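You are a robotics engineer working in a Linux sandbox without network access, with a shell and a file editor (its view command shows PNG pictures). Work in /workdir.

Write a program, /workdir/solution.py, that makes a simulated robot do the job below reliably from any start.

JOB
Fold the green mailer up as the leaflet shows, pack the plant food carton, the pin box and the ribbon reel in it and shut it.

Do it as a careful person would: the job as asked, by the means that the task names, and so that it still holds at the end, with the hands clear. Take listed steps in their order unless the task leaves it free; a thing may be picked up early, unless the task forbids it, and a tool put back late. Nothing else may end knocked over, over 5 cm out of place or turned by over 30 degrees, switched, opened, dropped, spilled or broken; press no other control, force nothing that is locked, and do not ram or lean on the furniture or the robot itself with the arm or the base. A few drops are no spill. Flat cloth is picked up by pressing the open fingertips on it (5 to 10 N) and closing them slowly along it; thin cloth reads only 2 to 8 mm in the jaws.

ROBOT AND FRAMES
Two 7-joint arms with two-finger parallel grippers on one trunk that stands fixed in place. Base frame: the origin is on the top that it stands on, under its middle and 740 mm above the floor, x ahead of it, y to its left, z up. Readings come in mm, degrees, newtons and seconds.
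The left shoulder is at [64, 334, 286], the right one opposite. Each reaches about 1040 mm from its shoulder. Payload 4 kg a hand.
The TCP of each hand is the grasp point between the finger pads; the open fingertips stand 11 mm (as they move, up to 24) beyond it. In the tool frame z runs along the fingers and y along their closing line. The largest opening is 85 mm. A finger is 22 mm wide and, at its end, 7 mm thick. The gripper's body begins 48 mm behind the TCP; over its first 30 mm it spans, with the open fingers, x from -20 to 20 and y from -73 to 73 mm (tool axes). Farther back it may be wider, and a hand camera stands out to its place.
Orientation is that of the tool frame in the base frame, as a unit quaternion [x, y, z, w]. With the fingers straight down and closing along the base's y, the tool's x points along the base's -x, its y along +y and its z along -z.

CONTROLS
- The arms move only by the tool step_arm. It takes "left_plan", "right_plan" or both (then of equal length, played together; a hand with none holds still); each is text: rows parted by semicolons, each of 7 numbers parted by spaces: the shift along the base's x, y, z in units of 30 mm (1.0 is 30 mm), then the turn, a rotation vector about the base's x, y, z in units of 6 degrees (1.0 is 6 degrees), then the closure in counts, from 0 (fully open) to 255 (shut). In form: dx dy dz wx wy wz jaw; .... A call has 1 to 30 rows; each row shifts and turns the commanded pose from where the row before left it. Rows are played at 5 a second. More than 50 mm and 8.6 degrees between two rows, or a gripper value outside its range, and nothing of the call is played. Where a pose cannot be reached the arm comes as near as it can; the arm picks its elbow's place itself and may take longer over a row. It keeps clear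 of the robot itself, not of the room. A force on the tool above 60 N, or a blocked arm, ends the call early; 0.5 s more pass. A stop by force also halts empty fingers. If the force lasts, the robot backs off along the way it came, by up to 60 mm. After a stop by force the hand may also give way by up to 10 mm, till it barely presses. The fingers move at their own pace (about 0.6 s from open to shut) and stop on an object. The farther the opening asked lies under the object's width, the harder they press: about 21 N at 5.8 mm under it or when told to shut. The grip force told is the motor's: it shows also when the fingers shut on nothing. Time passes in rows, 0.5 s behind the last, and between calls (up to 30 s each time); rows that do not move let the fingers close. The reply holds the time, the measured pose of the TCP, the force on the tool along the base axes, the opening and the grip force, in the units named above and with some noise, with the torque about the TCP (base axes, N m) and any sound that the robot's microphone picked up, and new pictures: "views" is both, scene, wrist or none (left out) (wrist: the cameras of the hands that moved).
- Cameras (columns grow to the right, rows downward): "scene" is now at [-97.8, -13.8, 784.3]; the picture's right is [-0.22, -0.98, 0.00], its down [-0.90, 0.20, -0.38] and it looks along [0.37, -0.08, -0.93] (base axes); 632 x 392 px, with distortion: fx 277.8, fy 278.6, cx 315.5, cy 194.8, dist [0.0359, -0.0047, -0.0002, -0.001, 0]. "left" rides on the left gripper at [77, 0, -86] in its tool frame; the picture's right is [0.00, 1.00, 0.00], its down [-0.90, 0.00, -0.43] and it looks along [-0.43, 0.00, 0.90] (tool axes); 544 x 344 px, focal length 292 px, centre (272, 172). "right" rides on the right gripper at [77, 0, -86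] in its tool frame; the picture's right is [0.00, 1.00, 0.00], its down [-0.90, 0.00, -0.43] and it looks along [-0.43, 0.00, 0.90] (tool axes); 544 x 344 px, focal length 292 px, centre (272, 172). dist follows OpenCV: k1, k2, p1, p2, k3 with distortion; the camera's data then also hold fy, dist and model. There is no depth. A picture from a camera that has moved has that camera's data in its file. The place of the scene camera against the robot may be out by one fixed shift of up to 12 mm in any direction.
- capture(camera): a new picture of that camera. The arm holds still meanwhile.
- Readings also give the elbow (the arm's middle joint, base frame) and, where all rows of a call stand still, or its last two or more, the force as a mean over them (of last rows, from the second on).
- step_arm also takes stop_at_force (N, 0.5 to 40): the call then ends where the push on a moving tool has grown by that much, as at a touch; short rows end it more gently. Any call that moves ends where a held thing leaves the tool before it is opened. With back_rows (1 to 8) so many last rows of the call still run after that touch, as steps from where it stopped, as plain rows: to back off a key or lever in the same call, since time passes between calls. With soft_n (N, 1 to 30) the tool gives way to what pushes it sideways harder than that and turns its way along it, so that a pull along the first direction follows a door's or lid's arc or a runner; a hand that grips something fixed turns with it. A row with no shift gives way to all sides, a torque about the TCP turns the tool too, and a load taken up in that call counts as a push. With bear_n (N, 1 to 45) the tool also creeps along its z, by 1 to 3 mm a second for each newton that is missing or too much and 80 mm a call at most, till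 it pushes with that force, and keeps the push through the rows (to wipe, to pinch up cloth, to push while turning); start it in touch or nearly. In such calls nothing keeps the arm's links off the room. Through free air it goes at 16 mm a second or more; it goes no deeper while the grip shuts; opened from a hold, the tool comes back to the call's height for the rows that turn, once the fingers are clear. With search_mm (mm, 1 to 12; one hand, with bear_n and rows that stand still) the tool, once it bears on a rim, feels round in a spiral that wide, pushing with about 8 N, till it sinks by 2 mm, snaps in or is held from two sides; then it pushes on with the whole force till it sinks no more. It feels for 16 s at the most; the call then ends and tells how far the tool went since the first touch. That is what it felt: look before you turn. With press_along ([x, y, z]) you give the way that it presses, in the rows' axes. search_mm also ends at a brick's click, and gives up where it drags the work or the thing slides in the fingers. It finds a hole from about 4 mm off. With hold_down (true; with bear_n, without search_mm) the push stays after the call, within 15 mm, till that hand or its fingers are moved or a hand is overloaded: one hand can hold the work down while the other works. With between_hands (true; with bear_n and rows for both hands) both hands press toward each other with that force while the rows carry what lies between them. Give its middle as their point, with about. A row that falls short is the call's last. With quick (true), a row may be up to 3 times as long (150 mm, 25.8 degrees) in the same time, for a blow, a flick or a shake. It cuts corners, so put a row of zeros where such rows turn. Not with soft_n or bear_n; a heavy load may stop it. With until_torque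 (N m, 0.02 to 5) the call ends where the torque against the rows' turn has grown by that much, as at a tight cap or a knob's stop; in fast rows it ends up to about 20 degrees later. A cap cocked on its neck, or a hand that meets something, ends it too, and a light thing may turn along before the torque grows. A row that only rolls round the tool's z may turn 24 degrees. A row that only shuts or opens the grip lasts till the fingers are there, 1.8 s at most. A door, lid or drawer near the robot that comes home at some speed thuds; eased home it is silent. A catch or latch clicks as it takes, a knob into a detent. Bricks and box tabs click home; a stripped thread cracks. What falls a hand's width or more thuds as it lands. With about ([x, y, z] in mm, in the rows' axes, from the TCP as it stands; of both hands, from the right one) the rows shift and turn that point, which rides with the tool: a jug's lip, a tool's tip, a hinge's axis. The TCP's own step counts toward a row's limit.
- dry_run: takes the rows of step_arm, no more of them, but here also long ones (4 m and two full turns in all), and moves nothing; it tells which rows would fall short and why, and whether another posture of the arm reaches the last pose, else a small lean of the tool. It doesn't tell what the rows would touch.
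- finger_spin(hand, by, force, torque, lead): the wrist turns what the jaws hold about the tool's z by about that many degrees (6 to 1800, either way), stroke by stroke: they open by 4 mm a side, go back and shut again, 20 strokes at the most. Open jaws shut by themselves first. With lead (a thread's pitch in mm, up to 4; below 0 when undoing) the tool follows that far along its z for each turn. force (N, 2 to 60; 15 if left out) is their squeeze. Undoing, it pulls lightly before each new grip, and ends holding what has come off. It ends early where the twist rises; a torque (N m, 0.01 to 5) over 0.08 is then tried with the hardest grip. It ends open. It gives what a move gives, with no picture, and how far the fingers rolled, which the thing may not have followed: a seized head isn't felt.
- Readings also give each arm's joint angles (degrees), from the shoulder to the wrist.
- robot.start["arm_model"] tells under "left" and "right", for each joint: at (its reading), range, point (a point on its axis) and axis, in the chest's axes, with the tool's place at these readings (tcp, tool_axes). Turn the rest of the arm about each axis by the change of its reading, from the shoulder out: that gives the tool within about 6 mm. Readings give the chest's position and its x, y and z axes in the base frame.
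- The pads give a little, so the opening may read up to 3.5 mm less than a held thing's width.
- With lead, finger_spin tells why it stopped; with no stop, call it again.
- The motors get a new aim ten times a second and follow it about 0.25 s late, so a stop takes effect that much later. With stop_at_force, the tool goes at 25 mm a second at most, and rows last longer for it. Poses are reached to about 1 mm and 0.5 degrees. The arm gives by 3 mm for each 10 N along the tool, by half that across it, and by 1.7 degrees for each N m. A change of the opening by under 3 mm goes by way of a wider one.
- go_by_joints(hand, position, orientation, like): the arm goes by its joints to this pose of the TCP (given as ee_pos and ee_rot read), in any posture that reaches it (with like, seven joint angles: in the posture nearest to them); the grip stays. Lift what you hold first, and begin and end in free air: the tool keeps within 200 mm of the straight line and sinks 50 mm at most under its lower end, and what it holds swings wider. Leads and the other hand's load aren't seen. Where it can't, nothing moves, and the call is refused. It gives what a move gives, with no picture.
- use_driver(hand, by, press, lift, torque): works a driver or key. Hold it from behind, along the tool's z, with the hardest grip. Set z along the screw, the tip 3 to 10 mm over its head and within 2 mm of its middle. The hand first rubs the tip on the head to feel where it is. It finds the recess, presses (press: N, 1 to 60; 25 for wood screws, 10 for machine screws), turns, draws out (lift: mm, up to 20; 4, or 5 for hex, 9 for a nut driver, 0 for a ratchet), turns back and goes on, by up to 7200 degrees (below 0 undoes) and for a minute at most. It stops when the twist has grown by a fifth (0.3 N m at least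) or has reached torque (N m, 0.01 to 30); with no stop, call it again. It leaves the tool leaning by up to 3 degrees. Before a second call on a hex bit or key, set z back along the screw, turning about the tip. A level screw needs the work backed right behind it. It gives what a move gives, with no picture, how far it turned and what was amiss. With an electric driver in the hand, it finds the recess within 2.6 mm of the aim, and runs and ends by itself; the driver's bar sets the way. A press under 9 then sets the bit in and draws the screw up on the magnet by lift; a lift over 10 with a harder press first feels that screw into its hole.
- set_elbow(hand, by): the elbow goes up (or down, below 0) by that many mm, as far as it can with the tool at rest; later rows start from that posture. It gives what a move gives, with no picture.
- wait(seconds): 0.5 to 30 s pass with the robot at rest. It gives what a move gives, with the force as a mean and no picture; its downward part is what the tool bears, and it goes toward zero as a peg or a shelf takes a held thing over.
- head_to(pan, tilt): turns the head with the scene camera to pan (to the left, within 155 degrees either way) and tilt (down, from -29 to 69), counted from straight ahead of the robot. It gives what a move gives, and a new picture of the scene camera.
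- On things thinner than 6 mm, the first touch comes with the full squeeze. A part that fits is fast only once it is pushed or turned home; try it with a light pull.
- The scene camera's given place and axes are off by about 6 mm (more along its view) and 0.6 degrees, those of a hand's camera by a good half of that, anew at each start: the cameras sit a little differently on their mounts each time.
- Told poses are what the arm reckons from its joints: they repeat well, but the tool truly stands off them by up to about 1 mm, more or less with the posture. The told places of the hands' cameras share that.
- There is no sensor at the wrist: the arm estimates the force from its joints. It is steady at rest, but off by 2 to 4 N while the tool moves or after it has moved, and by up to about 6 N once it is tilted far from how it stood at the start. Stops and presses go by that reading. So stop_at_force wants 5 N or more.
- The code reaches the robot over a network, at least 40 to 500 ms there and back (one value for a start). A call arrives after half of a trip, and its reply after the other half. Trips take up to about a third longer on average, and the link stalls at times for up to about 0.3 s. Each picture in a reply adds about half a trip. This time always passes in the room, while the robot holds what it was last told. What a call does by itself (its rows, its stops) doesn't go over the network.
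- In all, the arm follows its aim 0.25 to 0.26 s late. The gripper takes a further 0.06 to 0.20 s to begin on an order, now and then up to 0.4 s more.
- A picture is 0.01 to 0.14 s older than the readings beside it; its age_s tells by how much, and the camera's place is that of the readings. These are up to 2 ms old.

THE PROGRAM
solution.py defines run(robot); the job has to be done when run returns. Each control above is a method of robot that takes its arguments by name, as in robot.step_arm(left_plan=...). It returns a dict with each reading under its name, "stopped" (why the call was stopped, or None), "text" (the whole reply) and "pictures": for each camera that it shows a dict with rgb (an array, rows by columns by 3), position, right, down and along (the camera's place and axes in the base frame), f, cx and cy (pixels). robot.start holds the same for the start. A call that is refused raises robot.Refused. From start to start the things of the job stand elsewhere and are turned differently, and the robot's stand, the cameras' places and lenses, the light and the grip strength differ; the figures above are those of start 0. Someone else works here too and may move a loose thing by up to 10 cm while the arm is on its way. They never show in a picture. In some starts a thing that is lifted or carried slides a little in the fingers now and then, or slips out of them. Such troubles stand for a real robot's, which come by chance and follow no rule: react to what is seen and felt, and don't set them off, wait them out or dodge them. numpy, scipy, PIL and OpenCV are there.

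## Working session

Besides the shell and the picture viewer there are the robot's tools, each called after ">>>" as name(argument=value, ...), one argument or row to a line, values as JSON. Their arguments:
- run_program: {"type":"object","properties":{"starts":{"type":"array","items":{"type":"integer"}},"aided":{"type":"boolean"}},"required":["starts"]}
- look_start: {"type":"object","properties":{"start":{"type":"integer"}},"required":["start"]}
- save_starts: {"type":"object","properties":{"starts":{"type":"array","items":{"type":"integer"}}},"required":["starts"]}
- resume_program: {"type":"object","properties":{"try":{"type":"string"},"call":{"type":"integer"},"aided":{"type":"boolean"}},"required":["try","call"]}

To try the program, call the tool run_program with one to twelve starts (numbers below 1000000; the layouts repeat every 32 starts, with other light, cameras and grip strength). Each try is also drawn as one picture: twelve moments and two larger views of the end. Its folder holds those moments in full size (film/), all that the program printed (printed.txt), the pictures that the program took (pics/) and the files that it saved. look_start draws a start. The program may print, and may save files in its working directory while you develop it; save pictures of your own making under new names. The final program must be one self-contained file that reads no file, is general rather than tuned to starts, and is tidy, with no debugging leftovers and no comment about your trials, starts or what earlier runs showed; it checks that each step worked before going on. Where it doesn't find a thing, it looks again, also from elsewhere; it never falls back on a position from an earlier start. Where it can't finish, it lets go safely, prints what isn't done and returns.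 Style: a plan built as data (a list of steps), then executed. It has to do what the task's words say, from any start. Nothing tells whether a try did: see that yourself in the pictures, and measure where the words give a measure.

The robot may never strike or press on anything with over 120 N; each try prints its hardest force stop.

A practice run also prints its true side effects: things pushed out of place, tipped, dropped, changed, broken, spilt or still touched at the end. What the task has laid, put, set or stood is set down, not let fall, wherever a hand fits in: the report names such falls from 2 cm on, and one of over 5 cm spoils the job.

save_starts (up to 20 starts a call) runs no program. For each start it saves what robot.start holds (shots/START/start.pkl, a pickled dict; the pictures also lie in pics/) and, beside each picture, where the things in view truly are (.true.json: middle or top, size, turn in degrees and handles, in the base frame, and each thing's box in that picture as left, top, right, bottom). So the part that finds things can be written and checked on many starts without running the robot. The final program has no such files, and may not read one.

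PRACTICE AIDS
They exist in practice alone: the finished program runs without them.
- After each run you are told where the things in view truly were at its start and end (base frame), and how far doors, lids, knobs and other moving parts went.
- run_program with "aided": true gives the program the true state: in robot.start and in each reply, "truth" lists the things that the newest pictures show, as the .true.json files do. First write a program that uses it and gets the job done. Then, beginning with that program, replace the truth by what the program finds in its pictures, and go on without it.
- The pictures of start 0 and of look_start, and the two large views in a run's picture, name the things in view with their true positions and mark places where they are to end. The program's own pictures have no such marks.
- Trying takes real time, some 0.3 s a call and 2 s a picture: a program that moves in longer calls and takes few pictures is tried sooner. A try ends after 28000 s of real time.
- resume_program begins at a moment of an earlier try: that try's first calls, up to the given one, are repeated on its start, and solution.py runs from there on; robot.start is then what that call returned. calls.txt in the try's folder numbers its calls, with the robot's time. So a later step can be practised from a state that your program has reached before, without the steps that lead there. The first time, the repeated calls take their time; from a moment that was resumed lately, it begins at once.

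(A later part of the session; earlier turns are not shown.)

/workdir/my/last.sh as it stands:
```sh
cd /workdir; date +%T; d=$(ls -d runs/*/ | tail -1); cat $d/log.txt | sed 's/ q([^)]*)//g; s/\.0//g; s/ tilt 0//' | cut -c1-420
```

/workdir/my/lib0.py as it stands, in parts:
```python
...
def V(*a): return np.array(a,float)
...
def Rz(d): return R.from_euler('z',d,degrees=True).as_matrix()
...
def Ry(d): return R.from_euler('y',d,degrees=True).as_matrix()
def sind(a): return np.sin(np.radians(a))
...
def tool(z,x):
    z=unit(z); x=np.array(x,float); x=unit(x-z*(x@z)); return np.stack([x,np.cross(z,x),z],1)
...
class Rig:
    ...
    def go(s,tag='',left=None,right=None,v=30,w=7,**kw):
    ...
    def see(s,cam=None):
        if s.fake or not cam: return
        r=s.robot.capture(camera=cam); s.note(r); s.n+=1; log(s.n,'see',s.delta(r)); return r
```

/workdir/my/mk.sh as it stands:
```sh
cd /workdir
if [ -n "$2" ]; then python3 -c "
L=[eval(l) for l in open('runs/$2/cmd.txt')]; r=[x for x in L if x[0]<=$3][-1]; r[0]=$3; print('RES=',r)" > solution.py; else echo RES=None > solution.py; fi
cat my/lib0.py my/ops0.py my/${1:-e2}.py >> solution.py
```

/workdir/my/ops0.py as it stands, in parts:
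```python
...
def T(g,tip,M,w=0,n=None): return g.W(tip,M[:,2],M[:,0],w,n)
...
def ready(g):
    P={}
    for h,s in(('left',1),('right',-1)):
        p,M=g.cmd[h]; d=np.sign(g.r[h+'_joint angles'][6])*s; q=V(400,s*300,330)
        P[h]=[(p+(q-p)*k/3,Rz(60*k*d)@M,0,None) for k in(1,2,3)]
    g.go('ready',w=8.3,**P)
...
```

>>> resume_program(
  try="runs/038_start27",
  call=121,
  aided=true,
)

```text
start 27: the program ran to its end; ended at 342 s after 33 calls; force stops 0; side effects: sample box left roll is still touched; picture: runs/039_start27/film.png
truly, at the start (base frame, mm): green mailer middle [252.0, -53.0, 2.0], turned 93.0 degrees; plant food carton middle [298.0, -399.0, 8.0], turned 116.0 degrees; green mailer inside top [248.0, -53.0, 3.0], turned 93.0 degrees; pin box middle [242.0, 330.0, 8.0], turned 108.0 degrees; ribbon reel middle [133.0, 195.0, 8.0], turned 179.0 degrees; green mailer right front ear middle [337.0, 66.0, 2.0], turned to -0.0 degrees (shut 90.0, open 0.0); green mailer right inner wall middle [243.0, 150.0, 2.0], turned to 0.0 degrees (shut 90.0, open 0.0); green mailer right wall top middle [245.0, 113.0, 2.0], turned to 0.0 degrees (shut 90.0, open 0.0); green mailer right outer wall middle [247.0, 75.0, 2.0], turned to -0.0 degrees (shut 90.0, open 0.0); green mailer front wall middle [343.0, -49.0, 2.0], turned to 0.0 degrees (shut 90.0, open 0.0); green mailer left front ear middle [347.0, -164.0, 2.0], turned to -0.0 degrees (shut 90.0, open 0.0); green mailer left inner wall middle [261.0, -256.0, 2.0], turned to 0.0 degrees (shut 90.0, open 0.0); green mailer right back ear middle [158.0, 58.0, 2.0], turned to 0.0 degrees (shut 90.0, open 0.0); green mailer left wall top middle [260.0, -218.0, 2.0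], turned to 0.0 degrees (shut 90.0, open 0.0); green mailer left outer wall middle [258.0, -181.0, 2.0], turned to -0.0 degrees (shut 90.0, open 0.0); green mailer back wall middle [161.0, -57.0, 2.0], turned to -0.0 degrees (shut 90.0, open 0.0)
truly, at the end (base frame, mm): green mailer middle [239.0, 29.0, 2.0], turned 90.0 degrees; plant food carton middle [295.0, -550.0, 8.0], turned 114.0 degrees; pin box middle [238.0, 437.0, 8.0], turned 102.0 degrees; ribbon reel middle [124.0, 196.0, 8.0], turned -175.0 degrees; green mailer left wall top middle [240.0, -60.0, 71.0], turned to 84.1 degrees (shut 90.0, open 0.0); green mailer left outer wall middle [240.0, -64.0, 36.0], turned to 90.3 degrees (shut 90.0, open 0.0); green mailer left inner wall middle [239.0, -57.0, 37.0], turned to 95.2 degrees (shut 90.0, open 0.0); green mailer left lid wing middle [233.0, -50.0, 43.0], turned to 95.0 degrees (shut 90.0, open 0.0); green mailer left front ear middle [273.0, -60.0, 37.0], turned to 90.6 degrees (shut 90.0, open 0.0); green mailer lid middle [234.0, 29.0, 68.0], turned to 95.3 degrees (shut 90.0, open 0.0); green mailer right wall top middle [239.0, 120.0, 71.0], turned to 86.4 degrees (shut 90.0, open 0.0); green mailer tuck flap middle [291.0, 30.0, 35.0], turned to 83.8 degrees (shut 90.0, open 0.0); green mailer front wall middle [299.0, 30.0, 36.0], turned to 85.5 degrees (shut 90.0, open 0.0); green mailer back wall middle [181.0, 29.0, 36.0], turned to 86.8 degrees (shut 90.0, open 0.0); green mailer right front ear middle [273.0, 120.0, 37.0], turned to 89.5 degrees (shut 90.0, open 0.0); green mailer right inner wall middle [239.0, 116.0, 37.0], turned to 93.0 degrees (shut 90.0, open 0.0)
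truly, parts that move: green mailer right front ear turns from 90 (shut) to 0 (open) degrees: -0 at the start, -0 to 89.9 on the way, 89.5 at the end; green mailer right inner wall turns from 90 (shut) to 0 (open) degrees: 0 at the start, 0 to 93 on the way, 93 at the end; green mailer right wall top turns from 90 (shut) to 0 (open) degrees: 0 at the start, 0 to 90.2 on the way, 86.4 at the end; green mailer right outer wall turns from 90 (shut) to 0 (open) degrees: -0 at the start, -0 to 90.3 on the way, 89.6 at the end; green mailer front wall turns from 90 (shut) to 0 (open) degrees: 0 at the start, 0 to 85.7 on the way, 85.5 at the end; green mailer left front ear turns from 90 (shut) to 0 (open) degrees: -0 at the start, -0 to 91.9 on the way, 90.6 at the end; green mailer left inner wall turns from 90 (shut) to 0 (open) degrees: 0 at the start, 0 to 109.5 on the way, 95.2 at the end; green mailer right back ear turns from 90 (shut) to 0 (open) degrees: 0 at the start, 0 to 0 on the way, 0 at the end
```

```bash
cd /workdir && sh my/last.sh
```

```text
17:15:42
122 see  @=239,29,2,90,0 RFE=90 RWT=88 RIW=92 ROW=90 LLW=95 LWT=76 FW=86 LOW=90 LFE=90 LIW=103 RLW=12 LBE=90
123 see 
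124 seat t=273 | (l F(-1,2,8)) | r (-87,-24,75) e(0,1,7) F(-2,0,23) w0 >  LWT=85 LIW=95  {'heard': 'click, click'}
125 off t=274 | (l F(-1,1,9)) | r (-89,-24,89) e(-1,1,-1) F(-2,-1,0) w0 >   
126 take wall t=277 | (l F(-2,2,8)) | r (-91,-25,43) e(-1,0,2) F(-1,-1,6) w10 >   
127 let wall t=280 | l (169,-51,126) e(1,0,0) F(-1,-1,0) w0 | (r F(-1,-2,7)) >  BW=84  
128 wing feel t=282 | l (146,76,124) e(3,0,2) F(6,0,4) w0 | (r F(-4,-2,8)) >  @=236,27,2,92,0 RLW=20  
129 wing lift t=284 | l (117,25,123) e(1,-1,1) F(0,0,2) w0 | (r F(-3,-1,7)) >  @=239,28,2,90,0 RLW=68  
130 wing fold t=286 | l (47,38,122) e(1,-1,0) F(1,-1,0) w0 | (r F(-3,-1,7)) >  RLW=147  
131 wing fold t=290 | l (39,64,123) e(1,-1,1) F(-1,-1,0) w0 | (r F(-2,-1,8)) >  RLW=172 L=-7  
132 wing back t=292 | l (130,2,122) e(1,-1,0) F(-2,0,2) w0 | (r F(-2,-1,8)) >  RLW=98  
133 see 
134 let wall t=294 | r (-171,-49,125) e(-2,1,-1) F(-1,-1,1) w0 >  L=-2  
135 lean on t=297 | r (-127,0,52) e(-1,0,4) F(-2,0,15) w82 >  LBE=91  
136 press t=298 | r (-127,0,52) e(-1,0,6) F(-4,0,20) w83 >  LFE=91  
137 above t=305 | l (27,76,215) e(1,-1,-1) F(-1,1,2) w3 | (r F(-3,1,20)) >  TF=6 L=0  
138 bend t=310 | l (26,77,191) e(1,-2,1) F(1,-3,4) w3 | (r F(-1,1,20)) >  TF=79 L=-16  
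139 unbend t=313 | l (26,18,251) e(1,-1,0) F(0,0,1) w30 | (r F(-2,1,20)) >  TF=41 L=-1  
140 see 
141 behind t=316 | l (11,100,172) e(1,0,0) F(-2,1,0) w0 | (r F(-1,1,20)) >   
142 wipe t=317 | l (11,45,170) e(1,0,1) F(-1,3,2) w20 | (r F(-1,0,20)) >  L=24 BW=86  
143 wipe t=319 | l (11,-40,137) e(1,-1,1) F(-1,1,2) w55 | (r F(-1,0,20)) >  TF=44 L=50 BW=91  
144 tuck in t=320 | l (11,-24,112) e(1,-3,3) F(-3,-2,4) w53 | (r F(-1,0,20)) >  TF=103 L=53  
145 enter t=321 | l (11,-29,95) e(1,-3,1) F(-1,-2,5) w53 | (r F(-1,0,20)) >  L=64  
146 push t=323 | l (11,-25,77) e(1,-1,1) F(0,-2,5) w53 | (r F(-1,0,20)) >  L=86 TF=91 RWT=86  
147 push t=324 | l (11,-24,73) e(1,0,2) F(-2,-1,3) w53 | (r F(-1,0,20)) >  L=91 TF=88  
148 see  BW=87
149 off t=325 | l (11,-40,101) e(1,0,1) F(-2,1,1) w0 | (r F(-1,0,20)) >   
150 press t=330 | l (11,-41,67) e(1,-1,1) F(-1,1,0) w0 | (r F(-1,0,20)) >  L=95 TF=84  
151 off t=331 | l (11,-40,141) e(1,0,1) F(-1,2,-1) w0 | (r F(-1,0,20)) >   
152 see 
154 see 
```

```bash
cd /workdir
python3 -c "
from PIL import Image
im=Image.open('runs/039_start27/film.png'); im.crop((0,200,1280,1000)).save('my/a.png')"
```

```text
(no output)
```

View /workdir/my/a.png

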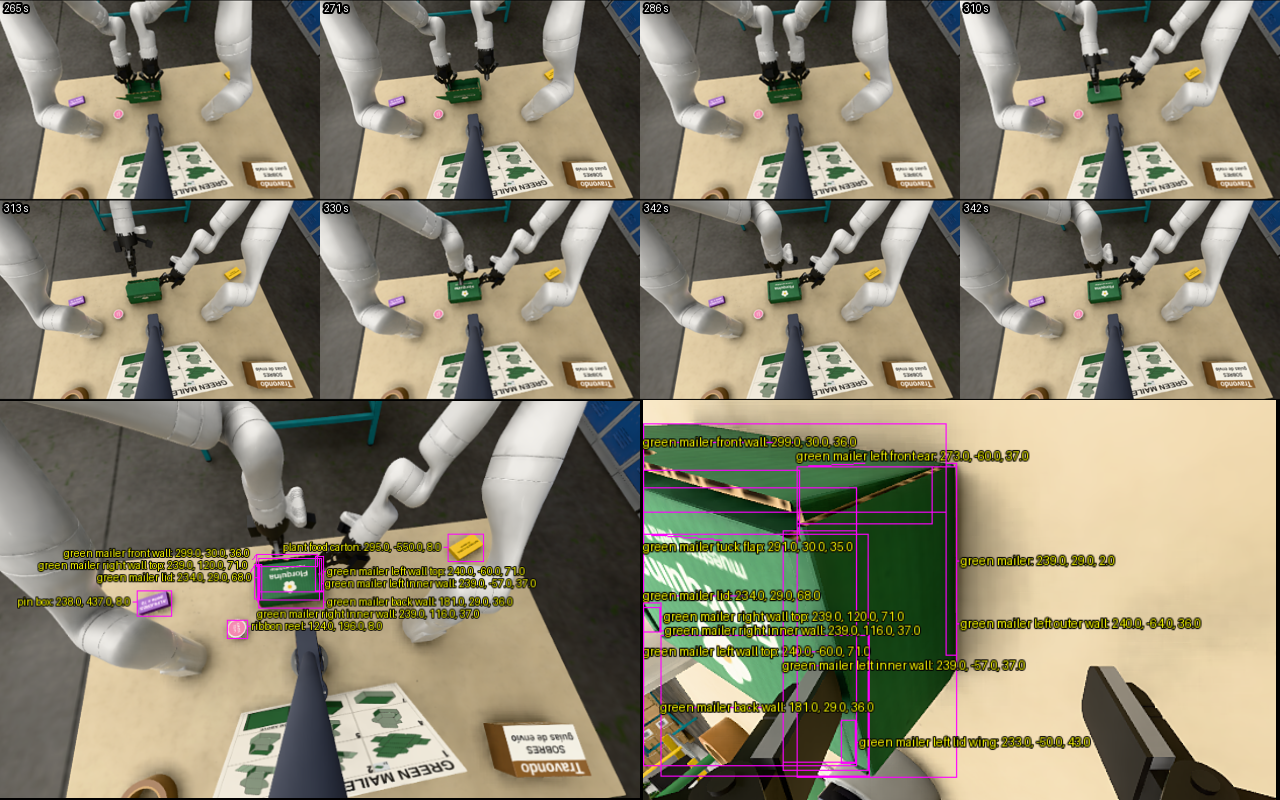

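```bash
cd /workdir && cat > my/e3.py <<'E'
def stroke(g,pl,pr,pole,ang,N,v,lean=25,w=0,shift=(0,0)):
    g.o=V(0,0,0); g.M=np.eye(3); M=Ry(lean)@tool((0,0,-1),(1,0,0)); z=3+11*sind(lean)-N/2.6
    P={'left':V(*pl,0),'right':V(*pr,0)}; c=V(*pole,0)
    g.go('down',**{h:[T(g,p+Z*40,M,w),T(g,p+Z*12,M,w),T(g,p+Z*z,M,w,2)] for h,p in P.items()})
    Q={h:[c+Rz(ang*k)@(p-c)+V(*shift,0)*k for k in np.linspace(0,1,8)[1:]] for h,p in P.items()}
    g.go(f'drag N{N} v{v}',**{h:[T(g,p+Z*z,M,w,v) for p in q] for h,q in Q.items()})
    g.go('up',**{h:[T(g,q[-1]+Z*40,M,w)] for h,q in Q.items()})
def run(robot):
    g=Rig(robot); ready(g); g.see('scene')
    stroke(g,(270,230),(250,50),(0,0),0,12,2,shift=(0,40))
    stroke(g,(270,230),(200,60),(0,0),0,12,1,shift=(60,0))
    stroke(g,(180,210),(200,50),(0,0),0,20,2,shift=(90,0))
    stroke(g,(190,220),(200,60),(0,0),0,6,2,shift=(60,0))
    g.see('scene'); c=V(*g.T['green mailer']['centre'][:2])+V(45,0)
    a=V(-50,80)
    stroke(g,c+a,c-a,c,-60,12,2)
    stroke(g,c+a,c-a,c,-60,24,2)
    a=V(50,80)
    stroke(g,c+a,c-a,c,60,12,1)
    stroke(g,c+a,c-a,c,60,12,4)
    stroke(g,c+a,c-a,c,60,6,2)
    g.see('scene')
E
sh my/mk.sh e3
```

```text
(no output)
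```

>>> run_program(
  starts=[14],
  aided=true,
)

```text
start 14: the program ran to its end; ended at 64 s after 31 calls; force stops 0; side effects: none; picture: runs/040_start14/film.png
truly, at the start (base frame, mm): green mailer middle [108.0, 141.0, 2.0], turned -89.0 degrees; plant food carton middle [284.0, 470.0, 8.0], turned 74.0 degrees; green mailer inside top [112.0, 141.0, 3.0], turned -89.0 degrees; pin box middle [126.0, -207.0, 8.0], turned -147.0 degrees; ribbon reel middle [279.0, -46.0, 8.0], turned -79.0 degrees; envelope box middle [620.0, 600.0, 40.0], turned -96.0 degrees; leaflet middle [580.0, 71.0, 133.0], turned -100.0 degrees; green mailer right lid wing middle [290.0, 36.0, 2.0], turned to 0.0 degrees (shut 90.0, open 0.0); green mailer tuck flap middle [374.0, 145.0, 2.0], turned to -0.0 degrees (shut 90.0, open 0.0); green mailer lid middle [289.0, 144.0, 2.0], turned to -0.0 degrees (shut 90.0, open 0.0); green mailer right back ear middle [199.0, 27.0, 2.0], turned to 0.0 degrees (shut 90.0, open 0.0); green mailer back wall middle [199.0, 143.0, 2.0], turned to -0.0 degrees (shut 90.0, open 0.0); green mailer left lid wing middle [287.0, 251.0, 2.0], turned to 0.0 degrees (shut 90.0, open 0.0); green mailer right outer wall middle [110.0, 13.0, 2.0], turned to -0.0 degrees (shut 90.0, open 0.0); green mailer right wall top middle [110.0, -24.0, 2.0], turned to 0.0 degrees (shut 90.0, open 0.0); green mailer right inner wall middle [111.0, -62.0, 2.0], turned to 0.0 degrees (shut 90.0, open 0.0)
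truly, at the end (base frame, mm): green mailer middle [230.0, 162.0, 2.0], turned -67.0 degrees; plant food carton middle [285.0, 498.0, 8.0], turned 70.0 degrees; green mailer inside top [233.0, 164.0, 3.0], turned -67.0 degrees; pin box middle [126.0, -207.0, 8.0], turned -147.0 degrees; ribbon reel middle [384.0, -57.0, 8.0], turned -83.0 degrees; green mailer right back ear middle [357.0, 90.0, 2.0], turned to -0.0 degrees (shut 90.0, open 0.0); green mailer left back ear middle [268.0, 303.0, 2.0], turned to 0.5 degrees (shut 90.0, open 0.0); green mailer left outer wall middle [181.0, 280.0, 2.0], turned to 0.0 degrees (shut 90.0, open 0.0); green mailer right outer wall middle [279.0, 44.0, 2.0], turned to 0.0 degrees (shut 90.0, open 0.0); green mailer back wall middle [314.0, 197.0, 2.0], turned to 0.0 degrees (shut 90.0, open 0.0); green mailer right wall top middle [293.0, 9.0, 2.0], turned to 0.1 degrees (shut 90.0, open 0.0); green mailer left wall top middle [166.0, 315.0, 2.0], turned to 0.0 degrees (shut 90.0, open 0.0); green mailer right lid wing middle [437.0, 132.0, 2.0], turned to 0.5 degrees (shut 90.0, open 0.0); green mailer right inner wall middle [308.0, -25.0, 2.0], turned to -0.0 degrees (shut 90.0, open 0.0); green mailer left inner wall middle [152.0, 350.0, 2.0], turned to 0.1 degrees (shut 90.0, open 0.0); green mailer left front ear middle [103.0, 234.0, 2.0], turned to 0.2 degrees (shut 90.0, open 0.0)
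truly, parts that move: green mailer right lid wing turns from 90 (shut) to 0 (open) degrees: 0 at the start, 0 to 0.5 on the way, 0.5 at the end; green mailer tuck flap turns from 90 (shut) to 0 (open) degrees: -0 at the start, -0 to 0.2 on the way, 0 at the end; green mailer lid turns from 90 (shut) to 0 (open) degrees: -0 at the start, -0 to -0 on the way, 0 at the end; green mailer right back ear turns from 90 (shut) to 0 (open) degrees: 0 at the start, 0 to 0.3 on the way, -0 at the end; green mailer back wall turns from 90 (shut) to 0 (open) degrees: -0 at the start, -0 to 0.2 on the way, 0 at the end; green mailer left lid wing turns from 90 (shut) to 0 (open) degrees: 0 at the start, 0 to 0.3 on the way, 0.3 at the end; green mailer right outer wall turns from 90 (shut) to 0 (open) degrees: -0 at the start, -0 to 0.1 on the way, 0 at the end; green mailer right wall top turns from 90 (shut) to 0 (open) degrees: 0 at the start, 0 to 0.9 on the way, 0.1 at the end
```

```bash
cd /workdir && sh my/last.sh | grep -v " up"
```

```text
17:21:00
1 ready t=6 | l (400,300,319) e(0,0,0) F(-2,1,0) w85 | r (400,-300,320) e(0,0,1) F(0,-1,2) w85 >  @=108,141,2,-89,0  
2 see 
3 down t=10 | l (270,231,7) e(0,0,4) F(-2,2,10) w0 | r (251,51,7) e(1,1,4) F(-3,-2,6) w0 >   
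4 drag N12 v2 t=13 | l (270,269,6) e(0,-1,3) F(0,-5,10) w0 | r (251,91,7) e(1,1,4) F(-1,-3,8) w0 >  @=108,176,2,-89,0  
6 down t=16 | l (270,230,6) e(0,0,3) F(-2,0,9) w0 | r (200,62,7) e(0,2,4) F(-2,-2,7) w0 >   
7 drag N12 v1 t=18 | l (327,230,7) e(-3,0,4) F(-3,2,7) w0 | r (258,63,7) e(-1,3,4) F(-6,-1,7) w0 >  @=153,177,2,-89,0  
9 down t=21 | l (180,211,6) e(0,1,7) F(-1,1,18) w0 | r (200,52,7) e(0,2,7) F(0,-3,14) w0 >   
10 drag N20 v2 t=24 | l (265,211,6) e(-5,1,6) F(-8,0,18) w0 | r (288,54,6) e(-2,4,6) F(-7,1,11) w0 >  @=222,173,2,-82,0  
12 down t=27 | l (189,221,7) e(-1,1,1) F(-2,2,0) w0 | r (200,62,7) e(0,2,2) F(-2,-2,3) w0 >   
13 drag N6 v2 t=31 | l (249,221,7) e(-1,1,1) F(-3,0,3) w0 | r (260,62,7) e(0,2,2) F(-2,-2,6) w0 >  @=239,173,2,-81,0  
15 see 
16 down t=34 | l (233,253,6) e(-1,0,3) F(-2,0,11) w0 | r (335,95,7) e(1,2,4) F(-2,-3,7) w0 >   
17 drag N12 v2 t=37 | l (325,258,7) e(-3,2,4) F(-6,2,9) w0 | r (242,91,7) e(2,1,4) F(2,-4,7) w0 >  @=250,201,2,-111,0  
19 down t=40 | l (233,253,6) e(-1,0,8) F(-1,-2,20) w0 | r (336,95,7) e(2,2,9) F(-2,-4,15) w0 >   
20 drag N24 v2 t=43 | l (321,260,6) e(-6,3,8) F(-11,4,19) w0 | r (248,92,7) e(8,2,9) F(7,-3,13) w0 >  @=275,219,2,-140,0  
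22 down t=45 | l (333,254,7) e(-1,1,4) F(-1,1,7) w0 | r (235,94,7) e(1,1,4) F(-2,-2,6) w0 >   
23 drag N12 v1 t=47 | l (242,258,6) e(2,2,3) F(5,1,9) w0 | r (327,92,7) e(-1,2,4) F(-5,-3,6) w0 >  @=259,212,2,-124,0  
25 down t=50 | l (334,254,7) e(0,1,4) F(-4,1,7) w0 | r (234,94,7) e(1,1,4) F(-2,-2,7) w0 >   
26 drag N12 v4 t=56 | l (241,257,7) e(1,1,4) F(3,3,8) w0 | r (327,92,7) e(-2,2,4) F(-6,-1,6) w0 >  @=238,185,2,-90,0  
28 down t=59 | l (333,254,7) e(0,1,1) F(-2,1,3) w0 | r (234,94,7) e(0,1,2) F(-2,-2,2) w0 >   
29 drag N6 v2 t=63 | l (239,257,7) e(-1,1,2) F(0,0,2) w0 | r (329,91,7) e(1,1,2) F(-5,-2,4) w0 >  @=230,162,2,-67,0  
31 see 
```

```bash
cd /workdir
python3 - <<'E'
import pickle,json,numpy as np
d=pickle.load(open('shots/0/start.pkl','rb'))
print(d.keys()); print(d['arm_model']['left'])
print({k:v for k,v in d['pictures']['left'].items() if k!='rgb'})
for s in range(32):
    d=pickle.load(open(f'shots/{s}/start.pkl','rb'))
    print(s,*[np.round(d[h+k]).astype(int) for h in('left','right') for k in('_ee_pos','_joint angles')])
import glob
t=json.load(open(glob.glob('shots/26/pics/*scene*.true.json')[0]))
for x in (t if isinstance(t,list) else t.get('things',t)):
    if 'mailer' not in x['name']: print(x)
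E
```

```text
dict_keys(['stopped', 'text', 'clock', 'left_ee_pos', 'left_ee_rot', 'left_wrist_force', 'left_torque', 'left_grip_width', 'left_gripper_force', 'left_joint angles', 'left_elbow', 'right_ee_pos', 'right_ee_rot', 'right_wrist_force', 'right_torque', 'right_grip_width', 'right_gripper_force', 'right_joint angles', 'right_elbow', 'chest position', 'chest axes', 'head pan, tilt', 'pictures', 'arm_model'])
{'at': [46.7, 22.66, -0.33, 83.39, 0.13, 73.9, 132.94], 'range': [[-175.0, 175.0], [-126.0, 126.0], [-175.0, 175.0], [2.0, 145.0], [-175.0, 175.0], [-117.0, 117.0], [-175.0, 175.0]], 'point': [[60.0, 330.0, -128.3], [63.9, 333.7, 0.0], [124.1, 279.1, 194.2], [175.1, 215.8, 388.3], [306.9, 64.8, 330.7], [376.2, -9.8, 301.4], [376.1, -10.0, 134.0]], 'axis': [[0.0, 0.0, -1.0], [0.7277, 0.6859, 0.0], [0.2642, -0.2803, 0.9228], [0.7314, 0.682, -0.0022], [0.655, -0.7033, -0.2765], [0.7318, 0.6815, -0.0001], [0.0005, -0.0006, -1.0]], 'slides': [False, False, False, False, False, False, False], 'tcp': [376.2, -10.1, -8.1], 'tool_axes': [[-1.0, -0.0004, -0.0005], [-0.0004, 1.0, -0.0006], [0.0005, -0.0006, -1.0]]}
{'position': array([299.3, -10.2, 363.8]), 'right': array([-4.e-04,  1.e+00, -9.e-04]), 'down': array([9.026e-01, 7.000e-04, 4.305e-01]), 'along': array([ 4.305e-01, -6.000e-04, -9.026e-01]), 'f': 292.2, 'cx': 272.0, 'cy': 172.0, 'age_s': 0.079}
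0 [376 -10 278] [ 47  23   0  83   0  74 133] [ 406 -412  325] [  52   23   92   98  -23   84 -137]
1 [433 155 335] [ -1  18 -36  84  10  82 145] [ 456 -297  287] [-45  39 -87  93  39  86 135]
2 [382 257 330] [-51  30 -97  98  30  86 131] [ 448 -102  253] [ 10  25 -30  88  13  70 138]
3 [541 -42 316] [ 39  45   4  38  -2  98 144] [ 407 -431  299] [  46   23   88  101  -24   79 -134]
4 [427 620 274] [ -29   23   14   84   -6   74 -136] [376   7 274] [ 47  22   0  84   0  73 133]
5 [376 -14 270] [ 35  25 -19  83   8  73 125] [ 443 -456  293] [  18   17   48   94  -13   75 -147]
6 [376 -10 271] [ 46  23   0  84   0  73 133] [ 449 -604  236] [ -22   26   20   87  -10   69 -136]
7 [406 477 279] [   7   12   37  100   -8   70 -148] [372  56 325] [ 53  26   3  70  -2  84 131]
8 [544  -4 287] [ 28  42 -15  51  10  89 140] [ 413 -629  278] [ -32   22   12   84   -5   74 -136]
9 [431 161 275] [  1  18 -32  94  10  71 146] [ 430 -164  341] [ -8  18 -45  84  12  83 144]
10 [422 460 291] [  28   17   62   98  -16   74 -142] [376  -5 289] [ 43  21  -4  84   1  75 133]
11 [369 -74 341] [ 56  27   6  64  -3  89 130] [ 506 -556  280] [  -4   30   39   76  -19   80 -138]
12 [460 472 237] [  17   25   53   97  -21   68 -139] [376  -3 238] [ 46  23   0  90   0  67 134]
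13 [465 446 307] [   8   17   33   88   -9   77 -154] [373 -52 331] [ 34  15 -10  84   3  80 136]
14 [472 586 254] [ -15   27   26   83  -12   73 -137] [376   3 285] [ 45  22  -3  83   1  75 133]
15 [468 554 262] [  -5   26   37   86  -16   74 -136] [376   8 294] [ 47  22   0  82   0  77 133]
16 [376  -6 238] [ 44  24  -4  89   2  67 132] [ 411 -636  316] [ -28   22   21   78   -8   81 -132]
17 [465 520 312] [   1   22   39   83  -14   80 -142] [371  60 268] [ 51  28   0  77   0  75 129]
18 [374 -42 325] [ 52  24   4  72  -1  84 132] [ 401 -482  302] [  13   12   46   98   -9   74 -146]
19 [373 -52 328] [ 54  25   6  70  -3  85 132] [ 390 -491  294] [   3   10   34  100   -6   72 -147]
20 [433 453 293] [  28   19   62   96  -17   76 -142] [370  66 323] [ 52  27   0  68   0  85 128]
21 [542 -38 322] [ 38  45   1  37   0  98 143] [ 374 -557  342] [ -20   11   20   89   -4   81 -140]
22 [373 -47 235] [ 48  28  -4  83   2  69 128] [ 417 -631  250] [ -33   24   10   87   -4   70 -136]
23 [374 -40 263] [ 38  28 -19  80   9  74 123] [ 415 -542  283] [  -5   17   35   93  -10   73 -138]
24 [461 288 260] [-41  34 -74  96  33  77 141] [ 446 -111  275] [  7  24 -33  87  13  73 138]
25 [514 498 286] [   7   29   46   79  -21   80 -142] [375  32 274] [ 48  25  -1  81   0  74 131]
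26 [452 -84 295] [ 46  38   0  55   0  87 134] [ 397 -591  334] [ -26   16   17   83   -5   82 -138]
27 [428 168 262] [ -9  21 -45  96  16  70 141] [ 523 -272  290] [-27  34 -61  80  30  82 147]
28 [503 528 270] [  -1   28   37   81  -17   76 -141] [373  44 282] [ 50  26   1  78   0  76 130]
29 [376 -26 255] [ 36  26 -18  83   8  72 124] [ 515 -549  240] [  -5   32   35   80  -18   73 -139]
30 [375 -26 262] [ 46  25  -3  83   2  72 130] [ 460 -596  270] [ -19   26   23   82  -10   75 -137]
31 [441 131 292] [  6  20 -30  87  10  75 143] [ 446 -311  270] [-48  42 -90  97  42  85 133]
{'name': 'plant food carton', 'centre': [15.0, -127.0, 8.0], 'size': [100.0, 50.0, 16.0], 'yaw': -122.0, 'tilt': 0, 'foot_top_z': [0.0, 16.0], 'box': [284, 232, 318, 257]}
{'name': 'pin box', 'centre': [519.0, -592.0, 8.0], 'size': [85.0, 45.0, 16.0], 'yaw': 4.0, 'tilt': 0, 'foot_top_z': [0.0, 16.0], 'box': [281, 78, 303, 96]}
{'name': 'ribbon reel', 'centre': [521.0, -448.0, 8.0], 'size': [54.0, 54.0, 16.0], 'yaw': 144.0, 'tilt': 0, 'foot_top_z': [0.0, 16.0], 'box': [260, 99, 274, 112]}
{'name': 'leaflet', 'centre': [551.0, -139.0, 133.0], 'size': [420.0, 193.0, 265.0], 'yaw': -43.0, 'tilt': 0, 'foot_top_z': [0.0, 265.0], 'box': [121, 41, 231, 200]}
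```

```bash
cd /workdir && ls my && cat my/lib0.py && cat my/mk.sh my/last.sh
```

```text
a.png
b.png
chk.sh
e1.py
e2.py
e3.py
fake.py
geom.py
last.sh
lay.py
lib0.py
mk.sh
ops0.py
ortho.py
sheet.py
tab.py
import numpy as np, json
from scipy.spatial.transform import Rotation as R, Slerp
def V(*a): return np.array(a,float)
def unit(v): v=np.array(v,float); return v/np.linalg.norm(v)
def Rz(d): return R.from_euler('z',d,degrees=True).as_matrix()
def Rx(d): return R.from_euler('x',d,degrees=True).as_matrix()
def Ry(d): return R.from_euler('y',d,degrees=True).as_matrix()
def sind(a): return np.sin(np.radians(a))
def cosd(a): return np.cos(np.radians(a))
def tool(z,x):
    z=unit(z); x=np.array(x,float); x=unit(x-z*(x@z)); return np.stack([x,np.cross(z,x),z],1)
def look_pose(cam, target, up):
    a=unit(np.array(target,float)-np.array(cam,float))
    r=unit(np.cross(a,up)); d=np.cross(a,r)
    M=np.stack([r,d,a],1)@np.array([[0,1,0],[-0.9026,0,-0.4305],[-0.4305,0,0.9026]])
    return np.array(cam)-M@np.array([77,0,-86.]),M
def tip_ext(w):
    return np.sqrt(57.15**2-(w/2-5.0)**2)-43.1+11
LOG=open('log.txt','w')
CMD=open('cmd.txt','w')
import time; T0=time.time()
def log(*a): print(*a,file=LOG,flush=True)
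def f3(v): return '('+','.join(str(int(round(x))) for x in v)+')'
class Rig:
    def __init__(s,robot):
        s.robot=robot; s.fake='Fake' in str(type(robot)); s.o=V(0,0,0); s.M=np.eye(3); s.r=robot.start; s.cmd={}; s.jaw={}; s.T={}; s.n=0
        for h in('left','right'):
            s.sync(h); w=s.r[h+'_grip_width']; s.jaw[h]=255 if (w<2 or s.r[h+'_gripper_force']>5) else max(0,255*(1-w/85))
        s.note(s.r)
        if RES and not s.fake:
            s.n=RES[0]
            for h,(p,M,j) in zip(('left','right'),RES[1]): s.cmd[h]=(np.array(p),np.array(M)); s.jaw[h]=j
    def keep(s): print([s.n,[(s.cmd[h][0].tolist(),s.cmd[h][1].tolist(),float(s.jaw[h])) for h in('left','right')]],file=CMD,flush=True)
    def note(s,r):
        for t in r.get('truth',[]) or []: s.T[t['name'].replace('green mailer ','')]=t
    def meas(s,h): return np.array(s.r[h+'_ee_pos']),R.from_quat(s.r[h+'_ee_rot']).as_matrix()
    def sync(s,h): s.cmd[h]=s.meas(h)
    def frame(s,fake=None):
        if s.fake:
            if fake: s.o=V(fake[0],fake[1],0); s.M=Rz(fake[2])
            return
        m=s.T['green mailer']; s.o=V(m['centre'][0],m['centre'][1],0); s.M=Rz(m['yaw'])
    def W(s,tip,z=(0,0,-1),x=(0,1,0),w=0,n=None):
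        M=s.M@tool(z,x); p=s.o+s.M@np.array(tip,float)-M[:,2]*tip_ext(max(w,0))
        return (p,M,float(np.clip(255*(1-w/85),0,255)),n)
    def rows(s,h,wps,v,w):
        p,M=s.cmd[h]; j=s.jaw[h]; out=[]
        for (q,N,k,n) in wps:
            rv=R.from_matrix(N@M.T).as_rotvec(degrees=True)
            n=max(n or 1,int(np.ceil(max(np.linalg.norm(q-p)/v,np.linalg.norm(rv)/w))))
            for t in np.arange(1,n+1)/n: out.append((p+(q-p)*t,R.from_rotvec(rv*t,degrees=True).as_matrix()@M,j+(k-j)*t))
            p,M,j=q,N,k
        return out
    def go(s,tag='',left=None,right=None,v=30,w=7,**kw):
        P={h:s.rows(h,x,v,w) for h,x in(('left',left),('right',right)) if x}
        n=max(map(len,P.values()))
        for h in P: P[h]+=[P[h][-1]]*(n-len(P[h]))
        i=0
        while i<n:
            a={}
            for h in P:
                L=[]
                for q,N,k in P[h][i:i+30]:
                    p,M=s.cmd[h]
                    L.append(' '.join(f'{x:.4f}' for x in [*((q-p)/30),*(R.from_matrix(N@M.T).as_rotvec(degrees=True)/6)])+f' {k:.0f}')
                    s.cmd[h]=(q,N); s.jaw[h]=k
                a[h+'_plan']=';'.join(L)
            s.r=s.robot.step_arm(**a,**kw); s.note(s.r); s.n+=1
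            st=s.r['stopped']
            if st and 'left the tool' in st:
                for h in s.cmd:
                    if h not in P: P[h]=[(*s.cmd[h],s.jaw[h])]*n
                    s.sync(h)
                s.keep()
                i+=int(st.split('row ')[1].split()[0])-1 if 'row ' in st else 29; i=min(i,n-1)
                return s.go(tag+'*',**{h:[(*x,None) for x in P[h][i:]] for h in P},v=v+1,w=w+.1,**kw)
            s.rep(tag,P)
            if any('out of reach' in k for k in s.r): raise SystemExit
            if st: break
            i+=30
        if s.r['stopped'] or 'bear_n' in kw or 'soft_n' in kw:
            for h in (s.cmd if s.r['stopped'] else P): s.sync(h)
        s.keep()
        if s.r['stopped'] and 'limit' in s.r['stopped']: raise SystemExit
        return s.r
    def rep(s,tag,hands=('left','right')):
        r=s.r; o=f"{s.n} {tag} t={r['clock']:.0f}"
        if s.fake: return log(o,s.robot.info)
        for h in('left','right'):
            p,M=s.meas(h); w=r[h+'_grip_width']
            if h not in hands:
                if np.linalg.norm(r[h+'_wrist_force'])>6: o+=f" | ({h[0]} F{f3(np.array(r[h+'_wrist_force'])@s.M)})"
                continue
            o+=f" | {h[0]} {f3((p+M[:,2]*tip_ext(w)-s.o)@s.M)} e{f3((p-s.cmd[h][0])@s.M)} F{f3(np.array(r[h+'_wrist_force'])@s.M)} w{w:.0f} q{f3(r[h+'_joint angles'][2:])}"
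        ex={k:v for k,v in r.items() if v and k not in s.robot.start and k not in('truth','pictures') and 'allow a turn' not in k and 'mean force' not in k and 'so far' not in k and not k.startswith('stopped')}
        log(o,'>',s.delta(r),(r['stopped'] or '')[:300],ex or '')
    def joints(s,h,wp,like=None):
        kw={'like':like} if like else {}
        s.r=s.robot.go_by_joints(hand=h,position=list(wp[0]),orientation=list(R.from_matrix(wp[1]).as_quat()),**kw); s.n+=1; s.cmd[h]=wp[:2]; s.rep('joints',[h]); s.sync(h)
    def delta(s,r):
        o=''; P=s.__dict__.setdefault('P',{})
        for t in r.get('truth',[]):
            n=t['name']
            if n=='green mailer': k='@'; v=V(*t['centre'],t['yaw'],t['tilt'])
            elif 'now' in t: k=''.join(w[0] for w in n.split()[2:]).upper(); v=V(t['now'])
            else: continue
            if np.abs(v-P.get(k,0)).max()>1.4: o+=f" {k}={f3(v)[1:-1]}"; P[k]=v
        return o
    def see(s,cam=None):
        if s.fake or not cam: return
        r=s.robot.capture(camera=cam); s.note(r); s.n+=1; log(s.n,'see',s.delta(r)); return r
cd /workdir
if [ -n "$2" ]; then python3 -c "
L=[eval(l) for l in open('runs/$2/cmd.txt')]; r=[x for x in L if x[0]<=$3][-1]; r[0]=$3; print('RES=',r)" > solution.py; else echo RES=None > solution.py; fi
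cat my/lib0.py my/ops0.py my/${1:-e2}.py >> solution.py
cd /workdir; date +%T; d=$(ls -d runs/*/ | tail -1); cat $d/log.txt | sed 's/ q([^)]*)//g; s/\.0//g; s/ tilt 0//' | cut -c1-420
```

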